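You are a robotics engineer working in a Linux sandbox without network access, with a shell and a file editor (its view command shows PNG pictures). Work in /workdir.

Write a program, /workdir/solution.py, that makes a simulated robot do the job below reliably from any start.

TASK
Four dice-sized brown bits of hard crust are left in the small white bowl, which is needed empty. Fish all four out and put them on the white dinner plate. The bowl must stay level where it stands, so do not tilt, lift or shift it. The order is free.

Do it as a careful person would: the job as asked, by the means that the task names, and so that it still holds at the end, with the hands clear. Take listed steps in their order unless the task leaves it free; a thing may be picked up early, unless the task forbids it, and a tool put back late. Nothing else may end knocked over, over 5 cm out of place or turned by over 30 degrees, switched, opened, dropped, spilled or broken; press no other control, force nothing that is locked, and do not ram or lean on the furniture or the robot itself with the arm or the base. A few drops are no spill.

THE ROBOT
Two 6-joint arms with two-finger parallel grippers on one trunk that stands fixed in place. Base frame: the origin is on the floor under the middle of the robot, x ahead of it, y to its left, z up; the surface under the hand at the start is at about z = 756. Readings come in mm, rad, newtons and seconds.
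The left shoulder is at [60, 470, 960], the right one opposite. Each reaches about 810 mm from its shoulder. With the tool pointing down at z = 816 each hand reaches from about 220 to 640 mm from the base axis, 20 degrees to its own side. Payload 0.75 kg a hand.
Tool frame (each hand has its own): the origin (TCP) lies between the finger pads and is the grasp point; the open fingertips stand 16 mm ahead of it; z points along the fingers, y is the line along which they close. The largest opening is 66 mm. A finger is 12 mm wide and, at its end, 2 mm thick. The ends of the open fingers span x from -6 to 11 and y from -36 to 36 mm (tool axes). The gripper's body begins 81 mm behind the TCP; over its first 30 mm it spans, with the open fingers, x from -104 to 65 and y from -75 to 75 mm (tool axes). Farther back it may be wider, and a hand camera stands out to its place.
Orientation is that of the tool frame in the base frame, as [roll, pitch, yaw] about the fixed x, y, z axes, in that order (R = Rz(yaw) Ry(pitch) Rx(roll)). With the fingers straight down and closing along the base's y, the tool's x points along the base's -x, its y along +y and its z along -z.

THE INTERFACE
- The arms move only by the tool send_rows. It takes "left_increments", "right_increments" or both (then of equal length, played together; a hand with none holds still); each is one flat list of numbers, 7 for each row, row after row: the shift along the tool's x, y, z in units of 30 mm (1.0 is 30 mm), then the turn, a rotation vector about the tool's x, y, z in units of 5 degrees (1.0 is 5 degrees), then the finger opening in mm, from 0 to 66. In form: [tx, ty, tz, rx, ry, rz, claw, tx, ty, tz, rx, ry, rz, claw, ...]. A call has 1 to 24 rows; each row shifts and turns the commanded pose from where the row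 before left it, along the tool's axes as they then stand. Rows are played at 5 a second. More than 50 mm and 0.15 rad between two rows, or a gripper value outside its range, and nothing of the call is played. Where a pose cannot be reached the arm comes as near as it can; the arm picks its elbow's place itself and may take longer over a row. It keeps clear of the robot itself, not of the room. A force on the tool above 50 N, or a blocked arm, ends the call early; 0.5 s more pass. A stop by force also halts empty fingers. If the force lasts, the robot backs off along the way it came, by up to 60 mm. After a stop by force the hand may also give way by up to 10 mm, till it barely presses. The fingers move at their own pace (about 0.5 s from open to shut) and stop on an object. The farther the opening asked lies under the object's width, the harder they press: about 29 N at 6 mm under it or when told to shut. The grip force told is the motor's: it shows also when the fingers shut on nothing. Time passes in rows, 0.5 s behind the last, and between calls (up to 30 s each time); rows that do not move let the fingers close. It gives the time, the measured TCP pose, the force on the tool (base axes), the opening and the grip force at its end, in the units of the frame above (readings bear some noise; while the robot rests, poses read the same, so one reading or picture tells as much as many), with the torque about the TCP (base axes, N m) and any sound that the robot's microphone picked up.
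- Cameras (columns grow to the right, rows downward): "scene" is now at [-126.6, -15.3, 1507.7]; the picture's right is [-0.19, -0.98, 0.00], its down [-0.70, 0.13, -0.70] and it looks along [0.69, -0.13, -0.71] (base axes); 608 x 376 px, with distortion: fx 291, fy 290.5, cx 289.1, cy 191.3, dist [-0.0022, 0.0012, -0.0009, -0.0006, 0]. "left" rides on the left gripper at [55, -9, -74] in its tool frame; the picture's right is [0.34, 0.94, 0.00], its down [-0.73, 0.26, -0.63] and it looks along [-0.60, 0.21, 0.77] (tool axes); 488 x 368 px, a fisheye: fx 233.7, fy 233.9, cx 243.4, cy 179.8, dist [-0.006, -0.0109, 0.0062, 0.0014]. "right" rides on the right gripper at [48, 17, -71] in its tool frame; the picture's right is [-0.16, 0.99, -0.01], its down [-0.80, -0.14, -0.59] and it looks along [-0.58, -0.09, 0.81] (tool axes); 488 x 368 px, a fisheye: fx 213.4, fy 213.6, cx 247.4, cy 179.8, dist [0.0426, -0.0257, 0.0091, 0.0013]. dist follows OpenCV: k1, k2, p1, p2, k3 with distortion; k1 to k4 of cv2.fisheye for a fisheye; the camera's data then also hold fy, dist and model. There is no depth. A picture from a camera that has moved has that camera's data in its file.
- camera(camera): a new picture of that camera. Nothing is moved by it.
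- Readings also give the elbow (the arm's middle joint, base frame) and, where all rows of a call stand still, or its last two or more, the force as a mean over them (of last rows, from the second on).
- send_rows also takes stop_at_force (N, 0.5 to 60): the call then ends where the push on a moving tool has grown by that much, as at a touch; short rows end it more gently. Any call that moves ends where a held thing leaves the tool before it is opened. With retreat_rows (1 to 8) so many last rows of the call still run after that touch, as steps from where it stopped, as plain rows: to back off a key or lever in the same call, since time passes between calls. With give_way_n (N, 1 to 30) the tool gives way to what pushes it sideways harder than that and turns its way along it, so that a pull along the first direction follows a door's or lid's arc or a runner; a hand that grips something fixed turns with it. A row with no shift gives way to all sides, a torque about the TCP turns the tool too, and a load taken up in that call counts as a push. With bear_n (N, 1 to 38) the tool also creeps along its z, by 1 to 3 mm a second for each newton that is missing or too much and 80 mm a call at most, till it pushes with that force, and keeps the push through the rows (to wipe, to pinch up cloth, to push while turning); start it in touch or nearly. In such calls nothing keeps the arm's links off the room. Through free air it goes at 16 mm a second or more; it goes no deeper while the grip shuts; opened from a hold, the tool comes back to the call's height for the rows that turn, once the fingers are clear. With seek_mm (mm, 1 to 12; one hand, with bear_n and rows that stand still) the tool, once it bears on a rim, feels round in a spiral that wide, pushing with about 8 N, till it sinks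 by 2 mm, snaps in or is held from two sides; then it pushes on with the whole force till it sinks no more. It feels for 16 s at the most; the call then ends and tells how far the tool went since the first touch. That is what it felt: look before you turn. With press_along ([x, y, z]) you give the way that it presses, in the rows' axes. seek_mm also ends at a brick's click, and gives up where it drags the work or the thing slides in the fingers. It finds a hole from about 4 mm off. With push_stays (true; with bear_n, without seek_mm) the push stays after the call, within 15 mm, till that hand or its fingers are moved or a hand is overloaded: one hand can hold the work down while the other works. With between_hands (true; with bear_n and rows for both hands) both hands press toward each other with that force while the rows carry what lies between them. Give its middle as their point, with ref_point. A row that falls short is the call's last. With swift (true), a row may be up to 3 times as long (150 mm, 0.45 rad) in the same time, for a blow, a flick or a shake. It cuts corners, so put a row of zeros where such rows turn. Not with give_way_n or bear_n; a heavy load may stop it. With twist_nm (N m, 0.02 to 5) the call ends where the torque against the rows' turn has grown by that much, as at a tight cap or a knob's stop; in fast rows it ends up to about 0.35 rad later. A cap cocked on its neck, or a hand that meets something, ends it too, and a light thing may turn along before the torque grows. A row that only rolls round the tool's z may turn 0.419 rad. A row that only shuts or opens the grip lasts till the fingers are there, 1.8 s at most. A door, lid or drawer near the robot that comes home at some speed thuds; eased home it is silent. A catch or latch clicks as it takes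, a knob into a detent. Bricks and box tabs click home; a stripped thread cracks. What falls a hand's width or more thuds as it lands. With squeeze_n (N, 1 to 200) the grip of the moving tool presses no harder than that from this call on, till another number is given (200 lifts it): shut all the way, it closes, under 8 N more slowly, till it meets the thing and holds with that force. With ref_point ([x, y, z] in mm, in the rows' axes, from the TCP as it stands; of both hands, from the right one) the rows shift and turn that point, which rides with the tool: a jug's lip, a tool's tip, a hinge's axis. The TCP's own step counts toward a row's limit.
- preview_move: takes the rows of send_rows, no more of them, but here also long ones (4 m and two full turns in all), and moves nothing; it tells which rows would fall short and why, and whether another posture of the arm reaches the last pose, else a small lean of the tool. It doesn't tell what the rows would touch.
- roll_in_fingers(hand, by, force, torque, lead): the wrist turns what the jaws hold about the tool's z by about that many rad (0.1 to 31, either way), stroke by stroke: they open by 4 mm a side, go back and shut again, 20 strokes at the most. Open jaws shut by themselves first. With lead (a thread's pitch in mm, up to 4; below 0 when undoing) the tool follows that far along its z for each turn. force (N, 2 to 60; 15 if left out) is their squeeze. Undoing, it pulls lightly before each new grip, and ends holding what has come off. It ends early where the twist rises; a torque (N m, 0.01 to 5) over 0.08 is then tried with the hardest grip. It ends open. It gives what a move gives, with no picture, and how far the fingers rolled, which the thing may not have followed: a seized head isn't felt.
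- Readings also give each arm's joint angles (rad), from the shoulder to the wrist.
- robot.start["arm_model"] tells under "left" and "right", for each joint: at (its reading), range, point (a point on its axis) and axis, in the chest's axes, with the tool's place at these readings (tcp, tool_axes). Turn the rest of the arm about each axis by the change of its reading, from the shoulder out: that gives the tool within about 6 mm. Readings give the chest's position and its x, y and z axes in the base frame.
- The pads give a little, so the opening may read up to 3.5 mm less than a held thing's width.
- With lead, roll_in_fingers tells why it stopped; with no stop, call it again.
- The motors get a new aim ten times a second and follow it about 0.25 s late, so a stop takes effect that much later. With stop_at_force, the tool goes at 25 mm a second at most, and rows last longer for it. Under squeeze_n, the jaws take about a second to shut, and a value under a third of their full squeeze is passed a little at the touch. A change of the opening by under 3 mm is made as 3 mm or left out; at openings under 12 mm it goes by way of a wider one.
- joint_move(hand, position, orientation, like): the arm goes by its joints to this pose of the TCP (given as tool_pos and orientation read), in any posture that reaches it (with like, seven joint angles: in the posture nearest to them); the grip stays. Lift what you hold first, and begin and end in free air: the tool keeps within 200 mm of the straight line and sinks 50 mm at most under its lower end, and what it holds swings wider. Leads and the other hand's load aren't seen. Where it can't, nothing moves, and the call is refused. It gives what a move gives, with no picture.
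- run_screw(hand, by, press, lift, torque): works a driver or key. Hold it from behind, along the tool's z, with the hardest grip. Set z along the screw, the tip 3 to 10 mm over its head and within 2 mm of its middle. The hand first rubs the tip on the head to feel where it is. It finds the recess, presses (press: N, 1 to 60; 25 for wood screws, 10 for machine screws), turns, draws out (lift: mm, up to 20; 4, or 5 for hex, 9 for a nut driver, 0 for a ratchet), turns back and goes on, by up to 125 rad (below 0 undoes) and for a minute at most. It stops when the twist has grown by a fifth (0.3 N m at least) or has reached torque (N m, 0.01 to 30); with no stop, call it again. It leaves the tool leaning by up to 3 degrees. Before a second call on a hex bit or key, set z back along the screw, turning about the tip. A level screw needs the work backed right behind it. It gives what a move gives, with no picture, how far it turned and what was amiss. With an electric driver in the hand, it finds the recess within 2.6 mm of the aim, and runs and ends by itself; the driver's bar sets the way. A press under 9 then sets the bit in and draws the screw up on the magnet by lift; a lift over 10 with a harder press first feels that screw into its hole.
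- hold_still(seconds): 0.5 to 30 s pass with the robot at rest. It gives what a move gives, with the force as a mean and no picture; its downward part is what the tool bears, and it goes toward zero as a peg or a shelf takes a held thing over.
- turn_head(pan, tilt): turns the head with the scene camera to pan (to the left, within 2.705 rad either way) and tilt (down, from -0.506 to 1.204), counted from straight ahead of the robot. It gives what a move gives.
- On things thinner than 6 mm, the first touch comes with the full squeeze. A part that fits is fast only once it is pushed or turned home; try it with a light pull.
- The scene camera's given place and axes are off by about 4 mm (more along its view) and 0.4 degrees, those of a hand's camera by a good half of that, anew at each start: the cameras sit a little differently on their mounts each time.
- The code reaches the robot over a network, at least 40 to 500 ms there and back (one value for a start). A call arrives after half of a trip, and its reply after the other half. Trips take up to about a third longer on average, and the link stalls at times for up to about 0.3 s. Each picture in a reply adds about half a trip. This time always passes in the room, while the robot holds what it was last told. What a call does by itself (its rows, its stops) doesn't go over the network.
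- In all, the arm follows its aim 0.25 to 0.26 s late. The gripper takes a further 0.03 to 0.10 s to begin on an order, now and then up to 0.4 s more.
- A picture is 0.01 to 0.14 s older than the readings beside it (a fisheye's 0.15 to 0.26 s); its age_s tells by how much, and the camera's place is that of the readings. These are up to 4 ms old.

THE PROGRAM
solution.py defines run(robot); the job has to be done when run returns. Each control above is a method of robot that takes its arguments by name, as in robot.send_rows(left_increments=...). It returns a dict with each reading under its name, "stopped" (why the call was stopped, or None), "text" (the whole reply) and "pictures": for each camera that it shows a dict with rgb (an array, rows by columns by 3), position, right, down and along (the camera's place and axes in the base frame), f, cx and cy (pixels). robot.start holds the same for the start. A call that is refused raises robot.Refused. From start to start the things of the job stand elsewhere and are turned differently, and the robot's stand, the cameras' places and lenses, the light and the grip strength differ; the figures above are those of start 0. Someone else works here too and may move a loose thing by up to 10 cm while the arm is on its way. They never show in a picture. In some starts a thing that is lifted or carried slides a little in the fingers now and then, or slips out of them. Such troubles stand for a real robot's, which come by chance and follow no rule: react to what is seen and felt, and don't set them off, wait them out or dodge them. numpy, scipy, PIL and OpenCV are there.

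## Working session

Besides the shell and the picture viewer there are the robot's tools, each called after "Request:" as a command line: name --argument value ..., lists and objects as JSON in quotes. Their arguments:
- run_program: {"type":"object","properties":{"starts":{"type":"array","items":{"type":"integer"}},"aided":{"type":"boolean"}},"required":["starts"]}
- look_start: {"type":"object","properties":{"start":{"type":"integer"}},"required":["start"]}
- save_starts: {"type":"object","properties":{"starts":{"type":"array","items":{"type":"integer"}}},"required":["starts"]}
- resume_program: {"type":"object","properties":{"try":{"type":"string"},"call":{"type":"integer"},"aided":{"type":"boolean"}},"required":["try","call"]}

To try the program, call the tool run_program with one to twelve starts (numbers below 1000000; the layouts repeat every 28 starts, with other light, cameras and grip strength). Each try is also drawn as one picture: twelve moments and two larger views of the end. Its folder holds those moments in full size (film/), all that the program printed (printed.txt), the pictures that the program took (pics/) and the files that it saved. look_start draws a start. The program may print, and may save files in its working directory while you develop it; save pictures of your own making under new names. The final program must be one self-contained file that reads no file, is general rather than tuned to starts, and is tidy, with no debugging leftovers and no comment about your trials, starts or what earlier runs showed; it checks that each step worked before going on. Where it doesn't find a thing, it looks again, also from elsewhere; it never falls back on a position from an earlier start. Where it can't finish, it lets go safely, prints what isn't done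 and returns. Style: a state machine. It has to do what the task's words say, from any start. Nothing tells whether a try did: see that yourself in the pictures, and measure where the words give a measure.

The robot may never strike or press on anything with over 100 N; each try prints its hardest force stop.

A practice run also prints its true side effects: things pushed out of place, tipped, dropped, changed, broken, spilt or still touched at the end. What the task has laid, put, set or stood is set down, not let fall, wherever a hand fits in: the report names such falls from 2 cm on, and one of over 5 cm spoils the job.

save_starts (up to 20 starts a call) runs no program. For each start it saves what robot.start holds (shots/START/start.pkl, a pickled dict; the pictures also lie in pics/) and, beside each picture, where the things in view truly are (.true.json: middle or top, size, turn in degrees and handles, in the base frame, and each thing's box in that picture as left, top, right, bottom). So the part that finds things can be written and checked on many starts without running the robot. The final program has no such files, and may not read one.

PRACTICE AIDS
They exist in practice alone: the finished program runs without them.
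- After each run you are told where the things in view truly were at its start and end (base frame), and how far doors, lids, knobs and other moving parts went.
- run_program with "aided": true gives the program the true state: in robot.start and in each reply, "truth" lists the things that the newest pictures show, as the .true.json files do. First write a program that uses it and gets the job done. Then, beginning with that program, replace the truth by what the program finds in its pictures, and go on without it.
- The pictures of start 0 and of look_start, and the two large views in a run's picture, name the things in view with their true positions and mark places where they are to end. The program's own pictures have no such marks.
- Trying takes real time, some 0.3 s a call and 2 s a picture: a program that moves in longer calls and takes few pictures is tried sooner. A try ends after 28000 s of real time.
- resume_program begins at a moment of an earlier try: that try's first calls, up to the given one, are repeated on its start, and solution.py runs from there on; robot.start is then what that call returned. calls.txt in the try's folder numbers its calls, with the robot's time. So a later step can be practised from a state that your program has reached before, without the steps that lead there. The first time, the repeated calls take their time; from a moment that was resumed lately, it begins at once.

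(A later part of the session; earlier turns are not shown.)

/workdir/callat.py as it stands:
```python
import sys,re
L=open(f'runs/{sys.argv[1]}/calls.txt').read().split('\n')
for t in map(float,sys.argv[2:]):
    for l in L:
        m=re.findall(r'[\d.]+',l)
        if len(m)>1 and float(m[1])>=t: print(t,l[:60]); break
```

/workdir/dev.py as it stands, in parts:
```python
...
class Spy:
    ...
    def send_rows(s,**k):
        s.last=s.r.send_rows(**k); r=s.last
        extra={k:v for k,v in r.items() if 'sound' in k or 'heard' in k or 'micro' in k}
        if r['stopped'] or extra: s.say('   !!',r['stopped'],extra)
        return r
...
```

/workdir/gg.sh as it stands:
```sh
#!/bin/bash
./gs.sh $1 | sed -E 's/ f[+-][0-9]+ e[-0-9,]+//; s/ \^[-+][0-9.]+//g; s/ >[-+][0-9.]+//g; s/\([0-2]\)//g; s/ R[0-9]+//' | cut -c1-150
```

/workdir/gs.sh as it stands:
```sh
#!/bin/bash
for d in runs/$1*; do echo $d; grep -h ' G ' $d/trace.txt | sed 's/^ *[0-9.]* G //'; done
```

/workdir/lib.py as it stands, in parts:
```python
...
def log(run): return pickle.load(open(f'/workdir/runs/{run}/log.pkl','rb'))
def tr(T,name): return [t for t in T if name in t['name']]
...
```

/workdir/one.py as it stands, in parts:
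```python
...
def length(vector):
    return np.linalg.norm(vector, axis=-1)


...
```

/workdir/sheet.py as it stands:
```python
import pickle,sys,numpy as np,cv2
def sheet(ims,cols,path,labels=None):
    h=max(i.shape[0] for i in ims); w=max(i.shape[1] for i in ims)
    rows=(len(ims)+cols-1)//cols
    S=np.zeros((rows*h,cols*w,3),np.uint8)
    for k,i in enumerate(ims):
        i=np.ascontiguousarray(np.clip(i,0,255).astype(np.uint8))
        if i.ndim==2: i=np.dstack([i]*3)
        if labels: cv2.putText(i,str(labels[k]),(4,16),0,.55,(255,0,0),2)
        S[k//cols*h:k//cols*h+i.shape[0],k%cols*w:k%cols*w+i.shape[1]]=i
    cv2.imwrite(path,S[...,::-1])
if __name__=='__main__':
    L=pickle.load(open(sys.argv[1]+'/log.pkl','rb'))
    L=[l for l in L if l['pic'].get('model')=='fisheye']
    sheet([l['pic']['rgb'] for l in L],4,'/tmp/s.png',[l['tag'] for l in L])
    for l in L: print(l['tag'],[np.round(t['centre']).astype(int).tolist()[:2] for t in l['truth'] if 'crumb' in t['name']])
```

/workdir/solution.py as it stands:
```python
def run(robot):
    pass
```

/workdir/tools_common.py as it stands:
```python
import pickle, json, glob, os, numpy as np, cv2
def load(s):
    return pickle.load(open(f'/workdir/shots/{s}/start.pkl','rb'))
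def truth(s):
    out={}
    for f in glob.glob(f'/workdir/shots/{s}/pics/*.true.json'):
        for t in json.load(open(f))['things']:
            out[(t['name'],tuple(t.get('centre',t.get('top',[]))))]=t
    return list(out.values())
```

Request:
resume_program --try "045_start29" --call 133 --aided true

```text
start 29: the program ran to its end; ended at 145 s after 0 calls; force stops 0; side effects: none; picture: runs/046_start29/film.png
truly, at the start (base frame, mm): dinner plate middle [542.0, 774.0, 770.0], turned -150.0 degrees; crumb of crust middle [403.0, 622.0, 766.0], turned 53.0 degrees; crumb of crust middle [405.0, 571.0, 766.0], turned -85.0 degrees; crumb of crust middle [368.0, 587.0, 766.0], turned 103.0 degrees; small bowl middle [404.0, 589.0, 787.0], turned 145.0 degrees
truly, at the end (base frame, mm): crumb of crust middle [523.0, 783.0, 768.0], turned 112.0 degrees; dinner plate middle [542.0, 775.0, 770.0], turned -150.0 degrees; crumb of crust middle [400.0, 621.0, 766.0], turned 53.0 degrees; crumb of crust middle [541.0, 752.0, 768.0], turned -78.0 degrees; small bowl middle [401.0, 588.0, 787.0], turned 145.0 degrees; badge press lever middle [693.0, 653.0, 875.0], turned to -0.0 degrees (shut 0.0, open 21.0); heat press start button middle [657.0, 886.0, 775.0], slid to -0.0 (shut 0.0, open 2.0); badge press middle [725.0, 683.0, 828.0], turned -47.0 degrees; blank coaster middle [364.0, 770.0, 761.0], turned 145.0 degrees; gold bangle middle [488.0, 968.0, 763.0], turned -47.0 degrees; heat press platen middle [703.0, 990.0, 817.0], turned to -0.0 degrees (shut 0.0, open 80.0); glue stick cap middle [361.0, 986.0, 835.0], turned -47.0 degrees; heat press middle [702.0, 988.0, 788.0], turned -47.0 degrees; glue stick middle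 [361.0, 986.0, 796.0], turned -47.0 degrees; badge blank middle [679.0, 538.0, 763.0], turned -14.0 degrees; eraser middle [259.0, 832.0, 764.0], turned -64.0 degrees
truly, parts that move: badge press lever turns from 0 (shut) to 21 (open) degrees: -0 at the start, -0 to -0 on the way, -0 at the end; desk top drawer slides from 0 (shut) to 447 (open) mm: 46.2 at the start, 46.2 to 46.2 on the way, 46.2 at the end; heat press platen turns from 0 (shut) to 80 (open) degrees: -0 at the start, -0 to -0 on the way, -0 at the end; heat press start button slides from 0 (shut) to 2 (open) mm: -0 at the start, -0 to -0 on the way, -0 at the end
```

Request:
resume_program --try "045_start29" --call 379 --aided true

```text
start 29: the program ran to its end; ended at 431 s after 0 calls; force stops 0; side effects: crust crumb was pushed out of place; mixing bowl is still touched; crust crumb is still touched; picture: runs/047_start29/film.png
truly, at the start (base frame, mm): dinner plate middle [542.0, 774.0, 770.0], turned -150.0 degrees; crumb of crust middle [403.0, 622.0, 766.0], turned 53.0 degrees; crumb of crust middle [405.0, 571.0, 766.0], turned -85.0 degrees; crumb of crust middle [368.0, 587.0, 766.0], turned 103.0 degrees; small bowl middle [404.0, 589.0, 787.0], turned 145.0 degrees
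truly, at the end (base frame, mm): crumb of crust middle [519.0, 782.0, 768.0], turned 112.0 degrees; dinner plate middle [538.0, 773.0, 770.0], turned -150.0 degrees; crumb of crust middle [537.0, 751.0, 768.0], turned -78.0 degrees; small bowl middle [394.0, 586.0, 787.0], turned 147.0 degrees; blank coaster middle [364.0, 770.0, 761.0], turned 145.0 degrees; badge blank middle [679.0, 538.0, 763.0], turned -14.0 degrees; eraser middle [259.0, 832.0, 764.0], turned -64.0 degrees; badge press lever middle [693.0, 653.0, 875.0], turned to -0.0 degrees (shut 0.0, open 21.0); desk top drawer middle [376.0, 816.0, 587.0], slid to 46.2 (shut 0.0, open 447.0); crumpled paper middle [174.0, 777.0, 781.0], turned -176.0 degrees; badge press middle [725.0, 683.0, 828.0], turned -47.0 degrees; badge blank middle [774.0, 555.0, 763.0], turned -23.0 degrees; nail polish bottle middle [778.0, 486.0, 781.0], turned -47.0 degrees; nail polish cap middle [778.0, 486.0, 815.0], turned -47.0 degrees; gold bangle middle [488.0, 968.0, 763.0], turned -47.0 degrees; whiteboard eraser middle [203.0, 922.0, 773.0], turned -57.0 degrees
truly, parts that move: badge press lever turns from 0 (shut) to 21 (open) degrees: -0 at the start, -0 to -0 on the way, -0 at the end; heat press platen turns from 0 (shut) to 80 (open) degrees: -0 at the start, -0 to -0 on the way, -0 at the end; desk top drawer slides from 0 (shut) to 447 (open) mm: 46.2 at the start, 46.2 to 46.2 on the way, 46.2 at the end
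```

Request:
resume_program --try "045_start29" --call 235 --aided true

```text
start 29: the program ran to its end; ended at 252 s after 0 calls; force stops 0; side effects: none; picture: runs/048_start29/film.png
truly, at the start (base frame, mm): dinner plate middle [542.0, 774.0, 770.0], turned -150.0 degrees; crumb of crust middle [403.0, 622.0, 766.0], turned 53.0 degrees; crumb of crust middle [405.0, 571.0, 766.0], turned -85.0 degrees; crumb of crust middle [368.0, 587.0, 766.0], turned 103.0 degrees; small bowl middle [404.0, 589.0, 787.0], turned 145.0 degrees
truly, at the end (base frame, mm): crumb of crust middle [519.0, 782.0, 768.0], turned 112.0 degrees; dinner plate middle [538.0, 773.0, 770.0], turned -150.0 degrees; crumb of crust middle [537.0, 751.0, 768.0], turned -78.0 degrees; small bowl middle [401.0, 583.0, 787.0], turned 145.0 degrees; blank coaster middle [364.0, 770.0, 761.0], turned 145.0 degrees; badge press lever middle [693.0, 653.0, 875.0], turned to -0.0 degrees (shut 0.0, open 21.0); badge blank middle [679.0, 538.0, 763.0], turned -14.0 degrees; crumpled paper middle [174.0, 777.0, 781.0], turned -176.0 degrees; badge press middle [725.0, 683.0, 828.0], turned -47.0 degrees; nail polish cap middle [778.0, 486.0, 815.0], turned -47.0 degrees; badge blank middle [774.0, 555.0, 763.0], turned -23.0 degrees; nail polish bottle middle [778.0, 486.0, 781.0], turned -47.0 degrees; desk top drawer middle [376.0, 816.0, 587.0], slid to 46.2 (shut 0.0, open 447.0); gel polish cap middle [825.0, 516.0, 815.0], turned -47.0 degrees; gold bangle middle [488.0, 968.0, 763.0], turned -47.0 degrees; whiteboard eraser middle [203.0, 922.0, 773.0], turned -57.0 degrees
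truly, parts that move: badge press lever turns from 0 (shut) to 21 (open) degrees: -0 at the start, -0 to -0 on the way, -0 at the end; heat press platen turns from 0 (shut) to 80 (open) degrees: -0 at the start, -0 to -0 on the way, -0 at the end; desk top drawer slides from 0 (shut) to 447 (open) mm: 46.2 at the start, 46.2 to 46.2 on the way, 46.2 at the end
```

```bash
cd /workdir && cat one.py; ls runs | grep -E "^03[3-9]|^04[01]" | tr '\n' ' '; for r in runs/03[4-7]* runs/039* runs/040*; do echo $r; tail -n 6 $r/solution.py | cut -c1-150 | tail -3; done
```

```text
"""Fish four bits of crust out of a small bowl and set them down on a dinner plate.

The scene camera finds the two dishes; the hand camera then measures the bowl and
guides the fingertips to each bit. Floors are found by touch. Lengths are in mm and
angles in rad throughout.
"""
from collections import Counter
from copy import copy
from dataclasses import dataclass, field, replace
from enum import Enum, auto
from functools import cache, cached_property

import cv2
import numpy as np
from scipy import ndimage
from scipy.optimize import least_squares, linear_sum_assignment
from scipy.spatial.transform import Rotation

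# The robot.
JOINTS = [0, 1, 3, 4, 5, 6]
SHOULDER, ELBOW, WRIST = 1, 2, [3, 4]
JITTER = np.array([2.0, 3.0, 5.0, 2.5, 3.5, 3.0]) / 1000
LEAST_ELBOW_BEND = 0.68
MOST_ROLL = 2.8
TIP = np.array([3.0, 0.0, 16.0])
WIDE_OPEN = 66.0
# The fingers overshoot an opening under NARROW. A hard grip would shoot a bit away, so it is
# pinched lightly, toward an opening just too small for its length or for its breadth.
NARROW = 12.6
PINCHES = (11.0, 6.0)
SQUEEZE = 4.0
HARD_GRIP = 19.0
# Sections of a finger: height over its tip, back edge, front edge, thickness.
FINGER = np.array([(0, -5, 5.5, 1.2), (45, -24, 15.5, 22.2), (52, -27, 22, 25.3), (58, -30, 25, 25.3),
                   (68, -30, 23, 25.3), (90, -30, 20, 25.3)])
# Half the outline of the hand's underside (camera, rail, bracket), from the fingertips in tool axes.
PALM = np.array([(64, 0, -80), (64, 30, -80), (22, 35, -95), (22, 75, -95), (-35, 75, -95),
                 (-42, 35, -97), (-48, 35, -112), (-120, 35, -112), (-120, 0, -112)])

# Rough sizes, which serve only to begin the search.
TABLE = 760.0
BOWL_RADIUS = 69.0
BOWL_SHAPE = 0.76
PLATE_RADIUS = 92.0
PLATE_HEIGHT = 24.0
WALL = 6.5
BASE = 4.5
LIP = 5.5
BITS = 4
BIT_HEIGHT = 8.0
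BIT_AREA = 170.0
# The height allowed for bulky things that stand near the dishes, and how far they may overhang.
TALL = 260.0
OVERHANG = 58.0

# Colours: the least light of anything pale, and what tells white from brown in logarithmic red, green, blue.
DARK = 65
PALE = np.float32([-0.5, -0.5, 1])

# Plans are weighed by a cost; an upright pinch across a bit with room all round costs nothing.
RAKE_COST = 5.5
MOST_COST = 150.0


# ---------------------------------------------------------------- geometry

def unit(angle):
    return np.stack([np.cos(angle), np.sin(angle)], -1)


def bearing(vector):
    return np.arctan2(vector[..., 1], vector[..., 0])


def length(vector):
    return np.linalg.norm(vector, axis=-1)


def wrap(angle):
    return (angle + np.pi) % (2 * np.pi) - np.pi


def at_height(xy, z):
    xy = np.asarray(xy, float)
    return np.concatenate([xy, np.broadcast_to(z, xy.shape[:-1])[..., None]], -1)


def meet_level(eye, rays, z):
    return eye[:2] + rays[:, :2] * (z - eye[2]) / rays[:, 2:]


def grid(centre, half, step):
    axis = np.arange(-half, half + step / 2, step)
    return np.stack(np.meshgrid(axis, axis), -1) + centre


def disc(centre, radius, step):
    points = grid(centre, step * (radius // step), step).reshape(-1, 2)
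    return points[length(points - centre) <= radius]


def turn(vector):
    return Rotation.from_rotvec(vector).as_matrix()


def turn_vector(matrix):
    return Rotation.from_matrix(matrix).as_rotvec()


def leaning(lean):
    """The turn that tips the upright toward lean, by the angle that is its length."""
    return turn(np.cross([0, 0, 1], at_height(lean, 0)))


def pointing_down(heading, lean=(0.0, 0.0)):
    """Tool axes with the hand camera looking along heading and the wrist leant toward lean."""
    return leaning(lean) @ turn(np.multiply.outer(heading, [0, 0, 1])) @ np.diag([-1.0, 1.0, -1.0])


@dataclass
class Pose:
    """Where the middle of the fingertips is, and the tool's axes; or a whole stack of both."""
    tip: np.ndarray
    axes: np.ndarray

    def __getitem__(self, index):
        return Pose(self.tip[index], self.axes[index])

    @property
    def xy(self):
        return self.tip[..., :2]

    @property
    def z(self):
        return self.tip[..., 2]

    @property
    def lean(self):
        up = -self.axes[:, 2]
        return unit(bearing(up)) * np.arctan2(length(up[:2]), up[2])

    @property
    def heading(self):
        return bearing(-leaning(-self.lean) @ self.axes[:, 0])

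    def place(self, points):
        return self.tip[..., None, :] + points @ np.swapaxes(self.axes, -1, -2)

    def at(self, z):
        return Pose(at_height(self.xy, z), self.axes)

    def angle_to(self, other):
        return np.arccos(np.clip(((self.axes * other.axes).sum((-1, -2)) - 1) / 2, -1, 1))

    def toward(self, other, part):
        return Pose(self.tip + part * (other.tip - self.tip),
                    self.axes @ turn(part * turn_vector(self.axes.T @ other.axes)))


def finger_corners(opening, heights):
    """Corners of the fingers' sections in tool axes, by finger and height; the outer two come last."""
    back, front, thick = (np.interp(heights, FINGER[:, 0], column) for column in FINGER.T[1:])
    one = np.stack([np.stack([x, opening / 2 + y, -heights], -1)
                    for y in (0 * thick, thick) for x in (back, front)], 1)
    return np.array([one * [1, -1, 1], one])


def fingertips(opening):
    return finger_corners(opening, np.zeros(1)).reshape(-1, 3)


def finger_edges(opening):
    return finger_corners(opening, np.r_[0:36:12, 36:72:5, 75.0])[:, :, 2:].reshape(-1, 3)


@cache
def palm_edges():
    half = np.concatenate([np.linspace(a, b, int(length(b - a) / 12) + 1, endpoint=False)
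                           for a, b in zip(PALM, PALM[1:])])
    return np.concatenate([half, half * [1, -1, 1]])


# ---------------------------------------------------------------- vision

class View:
    """One picture with its camera model."""

    def __init__(self, picture):
        rgb = np.asarray(picture["rgb"], np.float32)
        self.position = np.array(picture["position"], float)
        axes = np.array([picture["right"], picture["down"], picture["along"]], float).T
        self.axes = Rotation.from_matrix(axes).as_matrix()
        self.focal = np.array([picture["f"], picture.get("fy", picture["f"])], float)
        self.middle = np.array([picture["cx"], picture["cy"]], float)
        self.dist = np.array(picture.get("dist", np.zeros(5)), float)
        self.fisheye = picture.get("model") == "fisheye"
        self.colour = np.log(cv2.GaussianBlur(rgb, (0, 0), 0.7) + 8)
        self.grey = self.colour.mean(2)
        self.pale = self.colour @ PALE
        self.light = rgb.max(2)
        self.hidden = np.float32(cv2.blur(self.light, (5, 5)) < 10)

    def project(self, points):
        x, y, z = np.moveaxis((points - self.position) @ self.axes, -1, 0)
        k = self.dist
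        if self.fisheye:
            off = np.hypot(x, y) + 1e-9
            angle = np.arctan2(off, z)
            scale = angle * np.polyval([k[3], k[2], k[1], k[0], 1], angle ** 2) / off
            flat = [x * scale, y * scale]
        else:
            z = np.maximum(z, np.hypot(x, y) / 3 + 1e-9)
            x, y = x / z, y / z
            r2 = x * x + y * y
            scale = np.polyval([k[4], k[1], k[0], 1], r2)
            flat = [x * scale + 2 * k[2] * x * y + k[3] * (r2 + 2 * x * x),
                    y * scale + 2 * k[3] * x * y + k[2] * (r2 + 2 * y * y)]
        return np.stack(flat, -1) * self.focal + self.middle

    def pixel_size(self, point):
        return length(point - self.position) / self.focal[0]

    def shows(self, pixels):
        return sample(self.hidden, pixels, 1.0) < 0.5


def sample(image, pixels, outside=None):
    mode = {"mode": "nearest"} if outside is None else {"mode": "constant", "cval": outside}
    return ndimage.map_coordinates(image, [pixels[..., 1], pixels[..., 0]], order=1, **mode)


def round_kernel(size):
    return cv2.getStructuringElement(cv2.MORPH_ELLIPSE, (int(size) | 1,) * 2)


def finger_mask(view, pose, opening):
    mask = np.zeros(view.light.shape, np.uint8)
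    for sections in view.project(pose.place(finger_corners(opening, np.linspace(0, 90, 15)))):
        for pair in zip(sections, sections[1:]):
            cv2.fillConvexPoly(mask, cv2.convexHull(np.int32(np.concatenate(pair) * 16)), 1, shift=4)
    return np.float32(mask)


def finger_evidence(view, pose, opening, shifts):
    """How well the outline of the fingertips lies on dark-to-light edges, for each shift in pixels."""
    mask = cv2.GaussianBlur(finger_mask(view, pose, opening), (0, 0), 1.2)
    points = np.argwhere(np.abs(mask - 0.5) < 0.18)[:, ::-1]
    points = points[length(points[:, None] - view.project(pose.place(fingertips(opening)))).min(1) < 16]
    inward = unit(bearing(np.stack([sample(slope, points) for slope in np.gradient(mask)[::-1]], -1)))
    inner, outer = (sample(view.grey, shifts[:, None] + points + gap * inward) for gap in (1.7, -0.7))
    return np.tanh((outer - inner) / 0.5).mean(1)


@dataclass
class Dish:
    """A round white dish; side is the height of its outside, if that shows, as a part of the radius."""
    xy: np.ndarray | None
    radius: float
    rim: float
    floor: float
    side: float = 0.0
    quality: float = 0.0

    def holds(self, xy):
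        return length(xy - self.xy) < self.radius

    def hides(self, xy, eye):
        """Whether the dish stands between an eye and these places on the table."""
        parts = np.linspace(0, (self.rim + LIP - self.floor) / (eye[2] - self.floor), 6)
        return np.any([self.holds(xy + part * (eye[:2] - xy)) for part in parts], axis=0)

    def clearance(self, points, inside):
        """How far points are from the wall, for a hand that reaches inside or beside it."""
        out, over = length(points[..., :2] - self.xy), points[..., 2] - self.rim - LIP
        beside = np.where(inside, self.radius - WALL + 0.04 * np.minimum(over, 0) - out, out - self.radius)
        return np.where(over > 0, np.hypot(np.maximum(beside, 0), over), beside).min(-1)


ROUGH_BOWL = Dish(None, BOWL_RADIUS, TABLE + BOWL_SHAPE * BOWL_RADIUS, TABLE + BASE, BOWL_SHAPE)
ROUGH_PLATE = Dish(None, PLATE_RADIUS, TABLE + PLATE_HEIGHT, TABLE + BASE)


def outline(view, dish, xy, radius, count):
    """Directions, scales and heights of the dish's outline: its rim, or its foot where its side shows."""
    out = unit(np.linspace(0, 2 * np.pi, count, endpoint=False))
    beyond = (view.position[:2] - xy) @ out.T - radius
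    drop = dish.side * radius
    foot = beyond * drop > 0.03 * radius * (view.position[2] - dish.rim)
    return out, np.where(foot, 0.97, 1.0), np.where(foot, dish.rim - drop, dish.rim)


def outline_score(view, dish, centres, radius):
    out, scale, z = outline(view, dish, centres, radius, 32)
    inner, outer = (view.project(at_height(centres[:, None] + out * (radius * scale + gap)[..., None], z))
                    for gap in (-8, 8))
    seen = view.shows(inner) & view.shows(outer)
    white, light = sample(view.pale, inner), sample(view.light, inner)
    edge = white - sample(view.pale, outer) - 0.5 * np.abs(white - np.median(white, axis=1, keepdims=True))
    counts = seen & (light > 0.4 * np.median(view.light[view.light > DARK]))
    return (np.clip(edge / 0.12, -0.3, 1) * counts).sum(1) / np.maximum(seen.sum(1), 14)


def rim_edges(view, dish, reach):
    """Where white ends, on spokes across the outline; also how many spokes are in view."""
    out, scale, z = outline(view, dish, dish.xy, dish.radius, 120)
    pixel = view.pixel_size(at_height(dish.xy, dish.rim))
    radii = dish.radius * scale[:, None] + np.arange(-reach - 3 * pixel, reach + 3 * pixel, pixel / 4)
    pixels = view.project(at_height(dish.xy + out[:, None] * radii[..., None], z[:, None]))
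    fall = -16 * ndimage.gaussian_filter1d(sample(view.pale, pixels), 4, axis=1, order=1, mode="nearest")
    best = np.arange(len(out)), np.argmax(fall, axis=1)
    seen = ndimage.minimum_filter1d(view.shows(pixels), 17, axis=1)[best]
    good = seen & (fall[best] > 0.06) & (sample(view.light, pixels[:, 0]) > DARK)
    return (dish.xy + out * radii[best][:, None])[good], scale[good], seen.sum()


def fit_dish(view, dish, resize):
    pixel = view.pixel_size(at_height(dish.xy, dish.rim))
    for reach in (10, 6, 3):
        points, scale, seen = rim_edges(view, dish, reach)
        if len(points) < 16:
            return replace(dish, quality=0.0)
        fit = least_squares(lambda v: length(points - dish.xy - v[:2]) - (dish.radius + v[2:].sum()) * scale,
                            np.zeros(2 + resize), loss="cauchy", f_scale=max(pixel, reach / 4))
        quality = np.sum(np.abs(fit.fun) < 1.5 + pixel) / max(seen, 48)
        dish = replace(dish, xy=dish.xy + fit.x[:2], radius=dish.radius + fit.x[2:].sum(), quality=quality)
    return dish


def find_dish(view, dish, centres, spread=0.0):
    """The best match for the dish round the given centres, its size free by the part spread; or None."""
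    radii = np.unique(dish.radius * (1 + spread * np.array([-0.5, 0, 0.5])))
    scores = np.array([outline_score(view, dish, centres, radius) for radius in radii])
    score, size = scores.max(0), scores.argmax(0)
    found, merit = None, 0.0
    for _ in range(4):
        best = np.argmax(score)
        if score[best] < 0.25:
            break
        fit = fit_dish(view, replace(dish, xy=centres[best], radius=radii[size[best]]), spread > 0)
        if abs(fit.radius / dish.radius - 1) <= spread and fit.quality > 0.45 and fit.quality * score[best] > merit:
            found, merit = fit, fit.quality * score[best]
        score[length(centres - centres[best]) < dish.radius / 2] = 0
    return found


def has_moved(view, dish):
    points, _, seen = rim_edges(view, dish, 12)
    return seen > 12 and len(points) < 0.5 * seen


@dataclass
class Bit:
    """The points of a bit's footprint, and the plans that were tried on it."""
    points: np.ndarray
    attempts: list = field(default_factory=list)

    @cached_property
    def xy(self):
        return self.points.mean(0)

    @cached_property
    def direction(self):
        _, (first, second), angle = cv2.minAreaRect(np.float32(self.points))
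        box = np.radians(angle + 90 * (second > first))
        spread = bearing(np.linalg.eigh(np.cov(self.points.T))[1][:, 1])
        return bearing(unit(2 * box) + unit(2 * spread)) / 2

    @cached_property
    def stubby(self):
        """From 0 for a slender bit to 1 for a short or broad one, whose ends give a better hold than its sides."""
        long, broad = np.sqrt(12 * np.linalg.eigvalsh(np.cov(self.points.T)))[::-1]
        tile = np.interp(broad, [8.8, 9.8], [0, 1]) * np.interp(long / broad, [1.58, 1.72], [1, 0])
        return max(tile, np.interp(long, [14.8, 15.8], [1, 0]))

    def between_fingers(self, frame):
        """The middle and the width of the part that lies between fingers which close along frame[1]."""
        along, across = frame @ (self.points - self.xy).T
        across = across[np.abs(along) < 7]
        return self.xy + frame[1] * (across.max() + across.min()) / 2, np.ptp(across) + 1.2
< truncated lines 380-1191 >
...self.plate, self.table))
        return State.CHECK_BOWL

    def check_bowl(self):
        view = self.look_at(self.bowl.xy)
        if not self.track(self.bowl, view):
            return State.LOCATE
        if length(self.bowl.xy - self.arm.pose.xy) > 50 + self.arm.model.hand_length * length(self.arm.pose.lean):
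            return State.CHECK_BOWL
        self.in_bowl = recognise(bits_in(view, self.bowl, self.bowl.floor), self.in_bowl)
        if not self.in_bowl:
            return State.CHECK_PLATE
        self.plan = self.planner.best_plan(self.in_bowl, self.bowl.floor)
        return State.APPROACH if self.plan else State.SEARCH

    def approach(self):
        plan, before = self.plan, self.bowl.xy
        inside = self.bowl.holds(plan.bit.xy)
        self.travel(self.arm.model.within_reach(plan.pose.at(self.low)), self.arm.pose.z - 30)
        view = self.arm.look()
        if inside and (not self.track(self.bowl, view) or length(self.bowl.xy - before) > 25):
            return State.CHECK_BOWL
        expected = plan.bit.xy + self.bowl.xy - before
        bits = self.bits_round(view, expected, plan.floor)
        if not bits or length(bits[0].xy - expected) > 18:
            return State.CHECK_BOWL
        bits[0].attempts = plan.bit.attempts
        closer = self.planner.plan(bits[0], bits[1:], plan.floor, stay=True)
        if closer and closer.cost < plan.cost + 5:
            self.plan = closer
            return State.ALIGN
        self.plan = self.planner.plan(bits[0], bits[1:], plan.floor)
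        return State.APPROACH if self.plan else State.CHECK_BOWL

    def align(self):
        arm, plan = self.arm, self.plan
        arm.grip(plan.opening, gently=False)
        arm.move(arm.model.within_reach(plan.pose.at(self.low - 10)), 50)
        arm.move(plan.pose.at(plan.pose.z + 26), 50, rest=1)
        self.close_up = arm.look()
        if not self.follow_bit(plan.floor) and self.bowl.holds(plan.bit.xy):
            return State.RECOVER
        return State.DESCEND if plan.stroke is None else State.RAKE

    def rake(self):
        """Draws a bit that lies badly toward the middle of the bowl; the next look tells how far it went."""
        self.plan.bit.attempts.append(self.plan)
        self.touch_down()
        self.arm.lift_off(0.6)
        self.arm.skim(self.plan.stroke)
        self.arm.rise(self.low, 60)
        return State.CHECK_BOWL

    def descend(self):
        """Feels the floor, narrows the fingers just over it, so as not to drag the bowl, and touches again."""
        arm, plan = self.arm, self.plan
        self.touch_down()
        floor = arm.pose.z
        for xy in (plan.pose.xy, None, None):
            if arm.pose.z < floor + 0.7:
                arm.lift_off(0.9)
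                arm.nudge(0, 0, xy)
        for spare in (0, 4):
            arm.grip(max(1.15 * plan.width, NARROW) + spare)
            arm.creep_down(arm.pose.at(floor), felt=True)
            if arm.pose.z < floor + 1.2:
                break
        return State.GRASP

    def grasp(self):
        for opening in PINCHES[int(self.plan.width < 16):]:
            self.arm.grip(opening)
            if self.arm.holding:
                return State.LIFT
        return State.RECOVER

    def lift(self):
        """Tries the hold close over the floor, and draws the bit away from the wall before raising it."""
        arm, plan = self.arm, self.plan
        arm.lift_off(2.5)
        if not arm.holding or arm.grip_force > HARD_GRIP + 3 * len(plan.bit.attempts):
            return State.RECOVER
        if self.bowl.holds(plan.bit.xy):
            arm.move(arm.pose.at(plan.pose.z + 10), 25, free=False)
            middle = arm.model.upright(self.bowl.xy, plan.pose.z + 15, arm.pose.heading)
            if self.planner.headroom(middle) > 25:
                arm.move(arm.pose.toward(middle, 0.7), 25, free=False)
        if not arm.holding:
            return State.RECOVER
        arm.rise(self.low, 50)
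        return State.CARRY if arm.holding else State.RECOVER

    def carry(self):
        arm, before = self.arm, self.plate.xy
        self.spot = self.planner.placing(self.plate, [before + place for place in self.on_plate + self.laid])
        if self.spot is None:
            return State.LOCATE
        way = self.planner.route(arm.model.within_reach(self.spot.at(self.low)), self.low)
        level = max(pose.z for pose in [arm.pose, *way]) < self.low + 12 and self.bowl.holds(arm.pose.xy)
        for pose in way:
            arm.move(pose, 110, rest=1, ceiling=self.ceiling if level else None)
        if not arm.holding:
            return State.RECOVER
        if not self.track(self.plate, arm.look()) or length(self.plate.xy - before) > 25:
            return State.CHECK_PLATE
        self.spot.tip[:2] += self.plate.xy - before
        return State.SET_DOWN

    def set_down(self):
        arm, spot = self.arm, self.spot
        spot = arm.model.within_reach(spot.at(spot.z + 28)).at(spot.z)
        arm.move(spot.at(spot.z + 28), 60, rest=1)
        if has_moved(arm.look(), self.plate):
            return State.CHECK_PLATE
        self.laid.append(spot.xy - self.plate.xy)
        self.lay(spot)
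        return State.CHECK_PLATE

    def check_plate(self):
        view = self.look_at(self.plate.xy)
        if not self.track(self.plate, view):
            return State.LOCATE
        self.on_plate = [bit.xy - self.plate.xy for bit in bits_in(view, self.plate, self.plate.floor)]
        if self.arm.holding:
            return State.CARRY
        if self.in_bowl:
            return State.CHECK_BOWL
        return State.WITHDRAW if len(self.on_plate) >= BITS else State.SEARCH

    def search(self):
        """Looks over the table for a bit that fell, each time from another side; then at the dishes again."""
        if self.vain_searches == 6:
            return State.GIVE_UP
        for index, xy in enumerate([*self.slips, (self.bowl.xy + self.plate.xy) / 2]):
            view = self.look_at(xy, 0.0 if index else 1.7)
            self.plan = self.planner.best_plan(self.strays(view, xy, 140, self.table), self.table)
            if self.plan:
                return State.APPROACH
        self.vain_searches += 1
        return State.CHECK_BOWL

    def recover(self):
        """Lets go of what is still near the floor, and takes the hand up clear of the dishes."""
        arm = self.arm
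        if self.plan:
            self.plan.slipped = arm.pinching
            self.plan.bit.attempts.append(self.plan)
            if arm.pinching and arm.pose.z < self.plan.floor + 18:
                arm.grip(max(self.plan.width + 4, NARROW))
            elif arm.pinching and not arm.holding:
                self.slips.append(arm.pose.xy)
        arm.rise(max(arm.pose.z + 10, self.low), 60)
        if not self.planner:
            return State.LOCATE
        return State.CARRY if arm.holding else State.CHECK_BOWL

    def give_up(self):
        print(f"Not done: {len(self.on_plate)} of the {BITS} bits were last seen on the plate, "
              f"{len(self.in_bowl)} in the bowl." if self.planner else "Not done: the dishes were not found.")
        self.put_back()
        return State.WITHDRAW

    def withdraw(self):
        self.arm.rise(self.high)
        return State.DONE


def run(robot):
    Job(robot).run()


# ---- development wrapper
import pickle, time
from copy import deepcopy
np.set_printoptions(suppress=True,linewidth=250,precision=1)
class Spy:
    def __init__(s,robot): s.r=robot; s.start=robot.start; s.Refused=robot.Refused; s.last=robot.start; s.LOG=[]; s.J=[]; s.state='-'; s.f=open('trace.txt','w'); s.job=None
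    def say(s,*a): print('%6.1f'%s.last['clock'],*a,file=s.f,flush=True)
    def __getattr__(s,n): return getattr(s.r,n)
    def send_rows(s,**k):
        s.last=s.r.send_rows(**k); r=s.last
        extra={k:v for k,v in r.items() if 'sound' in k or 'heard' in k or 'micro' in k}
        if r['stopped'] or extra: s.say('   !!',r['stopped'],extra)
        return r
    def camera(s,camera):
        r=s.r.camera(camera=camera); j=s.job; a=j.arm
        s.LOG.append(dict(tag=s.state,cam=camera,h=a.side,pic=r['pictures'][camera],truth=r.get('truth'),r=s.last,zero=a.model.zero.copy(),shift=a.camera_shift.copy(),bowl=j.bowl and deepcopy(vars(j.bowl)),plate=j.plate and deepcopy(vars(j.plate))))
        s.say('   pic',len(s.LOG)-1,camera); return r
def run(robot):
    spy=Spy(robot)
    def wrapm(cls,name,after):
        f=getattr(cls,name)
        def g(self,*a,**k):
            out=f(self,*a,**k); after(self,out,*a,**k); return out
        setattr(cls,name,g)
    def P(p): return f'{p.tip} h{np.degrees(p.heading):.0f} l{np.degrees(unit(p.heading+np.array([0,np.pi/2]))@p.lean)}'
    for st in State:
        if hasattr(Job,st.name.lower()):
            def mk(f,st):
                def g(self): spy.state=st.name; spy.say(st.name); return f(self)
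                return g
            setattr(Job,st.name.lower(),mk(getattr(Job,st.name.lower()),st))
    wrapm(Arm,'move',lambda s,o,g,*a,**k: spy.say('   move',P(g),'err',s.pose.tip-g.tip,'F',spy.last[s.side+'_force'],'o',s.opening))
    def pl(s,o,aims,rest=0,**k):
        import sys
        n=sys._getframe(2).f_code.co_name
        if n=='nudge': n=sys._getframe(3).f_code.co_name
        spy.J.append((s.side,n,s.aim.copy(),s.joints.copy(),len(aims),rest))
        T=spy.last.get('truth') or []; C=[t for t in T if 'crumb' in t['name']]; c=min(C,key=lambda t:length(s.pose.tip-t['centre']),default=None)
        if n!='follow' and (len(aims) or rest): spy.say('     ',n,s.pose.tip,spy.last[s.side+'_force'],c and (np.int32(c['centre']).tolist(),c['yaw'],c['tilt'],int(c['size'][0])),[t['centre'][:2] for t in T if t['name']=='small bowl'],'o',s.opening,spy.last[s.side+'_grip_force'])
    wrapm(Arm,'play',pl)
    wrapm(Job,'calibrate',lambda s,o,*a: spy.say('   calib',o,np.degrees(s.arm.told.zero-s.arm.model.zero),s.arm.camera_shift,s.bowl.xy,'R %.1f rim %.1f err %.2f'%(s.bowl.radius,s.bowl.rim,getattr(s,'error',-1))))
    wrapm(Job,'feel_floor',lambda s,o,*a,**k: spy.say('   felt',o and round(o,1)))
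    wrapm(Planner,'plan',lambda s,g,b,*a,**k: spy.say('   plan',b.xy,g and f'{P(g.pose)} o{g.opening:.0f} a{np.degrees(abs(wrap(2*(g.pose.heading-b.direction)))/2):.0f} room {s.room(g.pose,g.opening):.1f} head {s.headroom(g.pose):.0f} ${g.cost:.1f}'))
    def tt(n): return [t for t in (spy.last.get('truth') or []) if n in t['name']]
    S={}
    def B(): return next((np.array(t['centre'][:2]) for t in tt('small bowl')),None)
    def note(m):
        if 'm' in S:
            b=B()
            if b is not None and S['b'] is not None and length(b-S['b'])>0: m+='(%.0f)'%length(b-S['b'])
            S['m']+=m; S['b']=b if b is not None else S['b']
    def crumb(p): return min(tt('crumb'),key=lambda t:length(p.tip-t['centre']),default=None)
    def ff(s,o,p):
        a=s.arm; e=unit(p.heading+np.array([0,np.pi/2]))@(a.pose.xy-p.xy); note(f" f{o:+.0f} e{e[0]:.0f},{e[1]:.0f}")
    wrapm(Job,'feel_floor',ff)
    def dz(s): return f"{s.pose.z-S.get('z',0):+.1f}"
    def gp(s,o,opening,*a,**k):
        import sys
        c=crumb(s.pose)
        note(f" >{dz(s)} o{s.opening}"+(f" g{s.grip_force:.0f}" if s.grip_force>.6 else '')+(f" t{c['tilt']}" if c and c['tilt']>2 else ''))
    wrapm(Arm,'grip',gp)
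    wrapm(Arm,'lift_off',lambda s,o,h: note(f" ^{dz(s)}"+(f" o{s.opening} g{s.grip_force:.0f}" if s.pinching else '')))
    def nd(s,o,*a):
        import sys
        if sys._getframe(2).f_code.co_name=='skim': note(f" {s.pose.z-S['z']:.0f}")
    wrapm(Arm,'nudge',nd)
    wrapm(Arm,'skim',lambda s,o,k: crumb(s.pose) and B() is not None and note(f" z{dz(s)} F{spy.last[s.side+'_force'][2]:.0f} r{length(crumb(s.pose)['centre'][:2]-B()):.0f}"))
    def cd(s,o,*a,**k):
        if 'z' in S: note(f" v{dz(s)}")
        if 'm' in S: S['z']=s.pose.z
    wrapm(Arm,'creep_down',cd)
    def flush(out):
        if 'm' in S: note(f" ={spy.job.arm.opening}"); spy.say(S['m'],{State.CARRY:'ok',State.CHECK_BOWL:'raked'}.get(out,'FAIL'),'B%.0f'%length(S['b']-S['b0']) if S['b0'] is not None else ''); S.clear()
    od,og=Job.descend,Job.grasp
    ork=Job.rake
    def d2(self):
        p=self.plan.pose; c=crumb(p); l=np.degrees(unit(p.heading+np.array([0,np.pi/2]))@p.lean); out=None
        m=f"G {spy.last['clock']:.0f}s l{l[0]:.0f},{l[1]:.0f} w{self.plan.width:.0f}/{self.plan.opening:.0f} R{self.planner.room(p,self.plan.opening):.0f}"
        if c: m+=f" c{int(c['size'][0])}x{int(c['size'][1])} a{np.degrees(wrap(2*(p.heading-np.radians(c['yaw'])))/2):.0f}"
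        m+=f" r{length(self.plan.bit.xy-self.bowl.xy):.0f} ${self.plan.cost:.0f}"
        S.update(m=m,b=B(),b0=B())
        try: out=(od if self.plan.stroke is None else ork)(self); return out
        finally:
            if out is not State.GRASP: flush(out)
    def mk2(f):
        def g(self):
            out=None
            try: out=f(self); return out
            finally:
                if out is not State.LIFT: flush(out)
        return g
    Job.rake=d2
    Job.descend,Job.grasp,Job.lift=d2,mk2(og),mk2(Job.lift)
    G=globals(); fd,fb=find_dish,find_bits
    def fd2(v,d,*a,**k):
        o=fd(v,d,*a,**k); spy.say('   dish',o and f'{o.xy} R{o.radius:.1f} q{o.quality:.2f}'); return o
    def fb2(*a,**k):
        o=fb(*a,**k); spy.say('   bits',*[f'{b.xy}:{len(b.points)//4}' for b in o]); return o
    G['find_dish'],G['find_bits']=fd2,fb2
    try:
        spy.job=Job(spy); spy.job.run()
        bb=[t['centre'][:2] for l in spy.LOG for t in l['truth'] or [] if t['name']=='small bowl']
        print(' '.join(f'{k.name[:4]}{v}' for k,v in spy.job.visits.items() if k.name in('LOCATE','APPROACH','RAKE','GRASP','SET_DOWN','SEARCH')),'bowl %.0f'%length(np.subtract(bb[-1],bb[0])) if bb else '')
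    finally:
        pickle.dump(dict(start=robot.start,log=spy.LOG,J=spy.J),open('log.pkl','wb'))
_bp=Planner.best_plan
def bp(s,bits,floor):
    b=min(bits,key=lambda b:length(b.xy-[400,626])); return s.plan(b,[o for o in bits if o is not b],floor)
Planner.best_plan=bp
_cp=Job.check_plate
Job.check_plate=lambda s: State.WITHDRAW if s.laid else _cp(s)
033_start1 033_start28 033_start30 033_start31 033_start32 034_start1 035_start1 036_start1 037_start1 038_start1 038_start29 039_start1 040_start1 041_start1 runs/034_start1
def run(robot):
    robot.hold_still(seconds=5)
runs/035_start1
Planner.best_plan=bp
_cp=Job.check_plate
Job.check_plate=lambda s: State.WITHDRAW if s.laid else _cp(s)
runs/036_start1
Planner.best_plan=bp
_cp=Job.check_plate
Job.check_plate=lambda s: State.WITHDRAW if s.laid else _cp(s)
runs/037_start1
Planner.best_plan=bp
_cp=Job.check_plate
Job.check_plate=lambda s: State.WITHDRAW if s.laid else _cp(s)
runs/039_start1
Planner.best_plan=bp
_cp=Job.check_plate
Job.check_plate=lambda s: State.WITHDRAW if s.laid else _cp(s)
runs/040_start1
def run(robot):
    for _ in range(13):
        robot.hold_still(seconds=30)
```

```bash
cd /workdir && python callat.py 045_start29 292 338 383 402; for r in 035 036 037 039; do ./gg.sh $r; done; python - <<'EOF'
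from lib import *
for run in ['045_start29','035_start1','036_start1','037_start1','039_start1']:
    D=log(run); last={}
    print(run)
    for i,l in enumerate(D['log']):
        for t in tr(l['truth'] or [],'crumb'):
            k=tuple(t['size'][:2]); v=np.r_[t['centre'],t['yaw'],t['tilt']]
            if k not in last or length(v[:2]-last[k][:2])>6: print('  ',i,int(l['r']['clock']),l['tag'],k,v) if (k in last or run[:3]=='045') else 0; last[k]=v
EOF
```

```text
292.0 271 292.1 s send_rows
338.0 311 338.6 s send_rows
383.0 345 384.9 s send_rows
402.0 351 403.5 s send_rows
runs/035_start1
30s l23,3 w16/29 c17x11 a-89 r41 $8 o18.7 v+0.3 o11.5 g3 o9.7 g16 =9.7 ok B1
runs/036_start1
26s l6,0 w10/23 c22x12 a-3 r23 $0 o14.0 v+0.4 o11.2 g3 o10.8 g3 =10.8 ok B1
runs/037_start1
39s l0,-23 w19/0 c20x12 a75 r35 $9 z+7.9 F-10 r23 =0.0 raked B1
70s l0,-9 w18/28 c20x12 a-85 r21 $11 o21.6 v-0.4 o18.4 g4 o18.4 g4 =18.4 ok B1
runs/039_start1
24s l17,0 w18/28 c18x12 a84 r39 $7 o20.9 v-0.0 o15.8 g6 o15.8 g6 =15.8 ok B1
045_start29
   0 0 LOCATE (20.0, 12.0) [403. 622. 766.  53.   0.]
   0 0 LOCATE (22.0, 12.0) [405. 571. 766. -85.   0.]
   0 0 LOCATE (18.0, 12.0) [368. 587. 766. 103.   0.]
   3 11 SURVEY (17.0, 11.0) [443. 589. 766.  86.   0.]
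   11 66 CARRY (22.0, 12.0) [548. 754. 806. -77.   5.]
   12 67 SET_DOWN (22.0, 12.0) [541. 750. 792. -78.   5.]
   17 131 CARRY (18.0, 12.0) [522. 783. 802. 112.  20.]
   27 175 RAKE (20.0, 12.0) [401. 616. 766.  51.   0.]
   29 178 RAKE (20.0, 12.0) [402. 610. 766.  53.   0.]
   29 178 RAKE (17.0, 11.0) [440. 583. 766.  87.   0.]
   33 224 CARRY (20.0, 12.0) [555. 798. 801.  31.  15.]
   42 330 RAKE (17.0, 11.0) [434. 580. 766.  75.   0.]
   46 335 RAKE (17.0, 11.0) [428. 582. 766.  82.   0.]
   55 442 CARRY (17.0, 11.0) [570. 765. 801.  61.  13.]
035_start1
   11 63 CARRY (17.0, 11.0) [513. 760. 802.  73.  24.]
   12 64 SET_DOWN (17.0, 11.0) [517. 783. 791.  74.  24.]
036_start1
   11 53 CARRY (22.0, 12.0) [513. 763. 805. -80.   8.]
   12 55 SET_DOWN (22.0, 12.0) [517. 784. 792. -80.   8.]
037_start1
   10 26 ALIGN (20.0, 12.0) [431. 612. 766.  53.   0.]
   14 62 CHECK_BOWL (20.0, 12.0) [420. 604. 766.  36.   0.]
   17 100 CARRY (20.0, 12.0) [520. 768. 806.  46.   9.]
   18 102 SET_DOWN (20.0, 12.0) [524. 789. 793.  46.   9.]
039_start1
   11 56 CARRY (18.0, 12.0) [ 522.  776.  803. -179.   20.]
   12 57 SET_DOWN (18.0, 12.0) [ 526.  798.  790. -179.   20.]
```

Request:
resume_program --try "045_start29" --call 345

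```text
start 29: the program ran to its end; ended at 385 s after 0 calls; force stops 0; side effects: crust crumb was pushed out of place; picture: runs/049_start29/film.png
truly, at the start (base frame, mm): dinner plate middle [542.0, 774.0, 770.0], turned -150.0 degrees; crumb of crust middle [403.0, 622.0, 766.0], turned 53.0 degrees; crumb of crust middle [405.0, 571.0, 766.0], turned -85.0 degrees; crumb of crust middle [368.0, 587.0, 766.0], turned 103.0 degrees; small bowl middle [404.0, 589.0, 787.0], turned 145.0 degrees
truly, at the end (base frame, mm): crumb of crust middle [519.0, 782.0, 768.0], turned 112.0 degrees; dinner plate middle [538.0, 773.0, 770.0], turned -150.0 degrees; crumb of crust middle [553.0, 796.0, 768.0], turned 27.0 degrees; crumb of crust middle [537.0, 751.0, 768.0], turned -78.0 degrees; small bowl middle [394.0, 587.0, 787.0], turned 147.0 degrees; crumb of crust middle [424.0, 581.0, 766.0], turned 56.0 degrees; blank coaster middle [364.0, 770.0, 761.0], turned 145.0 degrees; badge press lever middle [693.0, 653.0, 875.0], turned to -0.0 degrees (shut 0.0, open 21.0); crumpled paper middle [174.0, 777.0, 781.0], turned -176.0 degrees; badge blank middle [679.0, 538.0, 763.0], turned -14.0 degrees; badge press middle [725.0, 683.0, 828.0], turned -47.0 degrees; whiteboard eraser middle [203.0, 922.0, 773.0], turned -57.0 degrees; nail polish cap middle [778.0, 486.0, 815.0], turned -47.0 degrees; desk top drawer middle [376.0, 816.0, 587.0], slid to 46.2 (shut 0.0, open 447.0); badge blank middle [774.0, 555.0, 763.0], turned -23.0 degrees; gold bangle middle [488.0, 968.0, 763.0], turned -47.0 degrees
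truly, parts that move: badge press lever turns from 0 (shut) to 21 (open) degrees: -0 at the start, -0 to -0 on the way, -0 at the end; desk top drawer slides from 0 (shut) to 447 (open) mm: 46.2 at the start, 46.2 to 46.2 on the way, 46.2 at the end
```

```bash
cd /workdir && for r in $(ls runs | grep -E "_start(1|29)$"); do [ -f runs/$r/trace.txt ] && { echo $r $(grep -c " G " runs/$r/trace.txt); grep " G .*c17x11.* ok" runs/$r/trace.txt | cut -c1-170; }; done; ls runs/035_start1 runs/035_start1/film
```

```text
009_start1 0
011_start1 6
 275.6 G 264s l29,3 o23 room3 $12 c17x11 a-39 r49 felt+3.1 z+1.3 e0,0 rise-0.3 o6.1>6.1 g24 a-40 t1 bowl 1+0 12s ok
016_start1 4
 196.9 G 181s l29,3 o32 room8 $7 c17x11 a82 r40 felt+1.9 e0,-1 |z+1.2 >z+1.6 o11.2 g4 a-81 t1 |z-0.3 >z-0.8 o9.0 g11 a-59 t1 |z+7.0 o9.0 >9.0 bowl 1+2+1+1 16s ok
033_start1 7
 328.5 G 304s l3,3 w17/30 R7 c17x11 a81 r14 $9 f-1 e-0,0 ^+2.8 >+3.8 o19.8 v-0.1 >-0.1 o16.2 g4(1) ^+2.4 o16.6 g4(1) =16.6 ok B1
035_start1 1
  60.1 G 30s l23,3 w16/29 R5 c17x11 a-89 r41 $8 f-2 e2,1 ^+1.8 >+2.8 o18.7 v+0.3 >-0.0 o11.5 g3(1) ^+2.6 o9.7 g16 =9.7 ok B1
036_start1 1
037_start1 2
038_start1 15
 597.0 G 575s l20,-9 w11/21 R5 c17x11 a-4 r35 $20 f+2 e1,-1 ^+1.2 >+1.9 o13.3 v+0.2 >-0.2 o7.2 g18 ^+4.1 o7.2 g18 =6.8 ok B0
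038_start29 7
 326.0 G 300s l-9,-3 w15/28 R6 c17x11 a87 r18 $2 f-1 e-1,-1 ^+1.5(1) >+1.8 o18.0 v+0.1 >-0.1 o16.0 g3 ^+2.6 o16.0 g3(1) =16.0 ok B0
039_start1 1
041_start1 6
 394.6 G 371s l26,3 w12/22 R3 c17x11 a-36 r45 $62 f+1 e5,-0 ^+3.0 >+2.4 o14.8 v+0.2 >-0.4 o9.4 g5(2) ^+2.2 o9.4 g4 =9.4 ok B2
043_start29 5
044_start29 7
 372.7 G 350s l-9,0 w10/23 R6 c17x11 a-9 r18 $10 f-0 e1,-0 ^+1.3 >+0.9 o13.2 v+0.1(1) >+0.0 o9.4 g8(2) ^+4.7 o9.4 g8(1) =9.2 ok B2
045_start29 8
 438.7 G 412s l11,-9 w10/20 R5 c17x11 a-8 r30 $20 f+1 e1,-1 ^+2.3(1) >+2.9 o13.2 v-0.6 >-0.1 o9.2 g9(1) ^+2.9 o9.2 g9 =9.2 ok B2
runs/035_start1:
calls.txt
film
film.png
log.pkl
pics
printed.txt
solution.py
trace.txt

runs/035_start1/film:
00_0s.png
01_6s.png
02_6s.png
03_13s.png
04_15s.png
05_29s.png
06_34s.png
07_45s.png
08_50s.png
09_63s.png
10_68s.png
11_75s.png
```

```bash
cd /workdir && awk '$1>441 && $1<456' runs/045_start29/trace.txt | cut -c1-150; sed -n 388,404p runs/045_start29/calls.txt | tr '\n' ';'; python - <<'EOF'
from lib import *
for run in ['041_start1']:
    D=log(run); last={}
    for i,l in enumerate(D['log']):
        for t in tr(l['truth'] or [],'crumb'):
            k=tuple(t['size'][:2]); v=np.r_[t['centre'],t['yaw'],t['tilt']]
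            if k[0]==17 and (k not in last or length(v-last[k])>3): print('  ',i,int(l['r']['clock']),l['tag'],k,v); last[k]=v
EOF
```

```text
 442.1    move [562.9 776.2 834.2] h-123 l[ 1.8 -0.9] err [  1.2  -3.1 -36.1] F [-29.5, -16.4, 0.3] o 9.2
 442.1    pic 55 left
 442.1    dish [531.5 778.2] R89.7 q0.95
 442.1 SET_DOWN
 443.4    move [561.5 772.2 789.7] h-123 l[ 0.5 -0.2] err [ 0.5  0.3 -2.1] F [-15.4, -7.7, 1.9] o 9.2
 443.4    pic 56 left
 444.8    move [561.5 772.2 773.7] h-123 l[ 0.5 -0.2] err [ 3.1 -0.8  1.6] F [9.7, 4.6, 2.3] o 9.2
 445.7       g [561.5 772.6 776.6] [-27.2, -15.3, 1.3] ([567, 764, 779], 61.0, 14, 17) [[395.0, 585.0]] o 9.2 9.0
 446.5       g [561.4 772.7 776.6] [-22.2, -11.8, 1.8] ([567, 765, 779], 61.0, 14, 17) [[395.0, 585.0]] o 9.2 8.7
 447.4       g [562.1 773.4 776.3] [10.4, 6.2, 4.3] ([567, 765, 779], 61.0, 14, 17) [[395.0, 585.0]] o 9.2 9.8
 448.2       g [561.4 773.7 774. ] [10.6, 5.2, 4.4] ([567, 765, 777], 61.0, 14, 17) [[395.0, 585.0]] o 9.2 9.3
 449.2       g [560.  771.6 769.9] [-28.7, -15.7, 1.9] ([565, 763, 773], 61.0, 14, 17) [[395.0, 585.0]] o 9.2 9.3
 450.1       g [562.  773.1 767.7] [10.8, 5.9, 4.1] ([567, 765, 770], 61.0, 14, 17) [[395.0, 585.0]] o 9.2 9.2
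 450.9       g [562.  773.  767.3] [14.7, 8.0, 5.8] ([567, 765, 770], 61.0, 14, 17) [[395.0, 585.0]] o 9.2 9.5
 451.8       g [561.2 772.6 767.4] [-19.7, -11.3, 4.7] ([566, 764, 770], 61.0, 14, 17) [[395.0, 585.0]] o 9.2 9.5
 451.8    felt 2.7
 452.6       grip [560.1 772.3 764.3] [-17.7, -9.0, 3.1] ([565, 764, 768], 60.0, 0, 17) [[395.0, 585.0]] o 17.2 0.0
 453.4       g [560.9 772.5 767.4] [32.1, 17.9, -5.8] ([565, 764, 768], 60.0, 0, 17) [[395.0, 585.0]] o 17.2 0.1
 455.3    move [560.9 772.5 834.2] h-123 l[ 1.  -0.3] err [2.8 1.4 1.1] F [-2.1, -1.0, -9.1] o 17.2
 455.3 CHECK_PLATE
388 442.2 s camera;389 443.4 s send_rows;390 443.6 s camera;391 444.8 s send_rows;392 445.7 s send_rows;393 446.5 s send_rows;394 447.4 s send_rows;395 448.2 s send_rows;396 449.2 s send_rows;397 450.1 s send_rows;398 450.9 s send_rows;399 451.8 s send_rows;400 452.6 s send_rows;401 453.4 s send_rows;402 455.3 s send_rows;403 456.9 s send_rows;404 457.1 s camera;   3 9 SURVEY (17.0, 11.0) [443. 589. 766.  86.   0.]
   32 230 CHECK_BOWL (17.0, 11.0) [446. 591. 766.  64.   0.]
   41 311 CHECK_BOWL (17.0, 11.0) [447. 585. 766.  32.   0.]
   50 397 CARRY (17.0, 11.0) [568. 774. 799.  -7.  24.]
   51 399 SET_DOWN (17.0, 11.0) [569. 769. 787.  -7.  23.]
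   52 406 CHECK_BOWL (17.0, 11.0) [592. 784. 768.  -1.   0.]
```

```bash
cd /workdir && cat > solution.py <<'EOF'
def run(robot):
    r=robot.send_rows(left_increments=[0,0,0,0,0,0,0]*4,squeeze_n=16); print(r['left_opening'],r['left_grip_force'],r['stopped'])
    r=robot.send_rows(left_increments=[0,0,-.4,0,0,0,0]*3); print(r['left_opening'],r['left_grip_force'],r['stopped'])
    r=robot.send_rows(left_increments=[0,0,.2,0,0,0,0]*6); print(r['left_opening'],r['left_grip_force'],r['stopped'])
    robot.send_rows(left_increments=[0,0,0,0,0,0,18]*2)
    robot.send_rows(left_increments=[0,0,-.4,0,0,0,18]*5)
EOF
```

```text
(no output)
```

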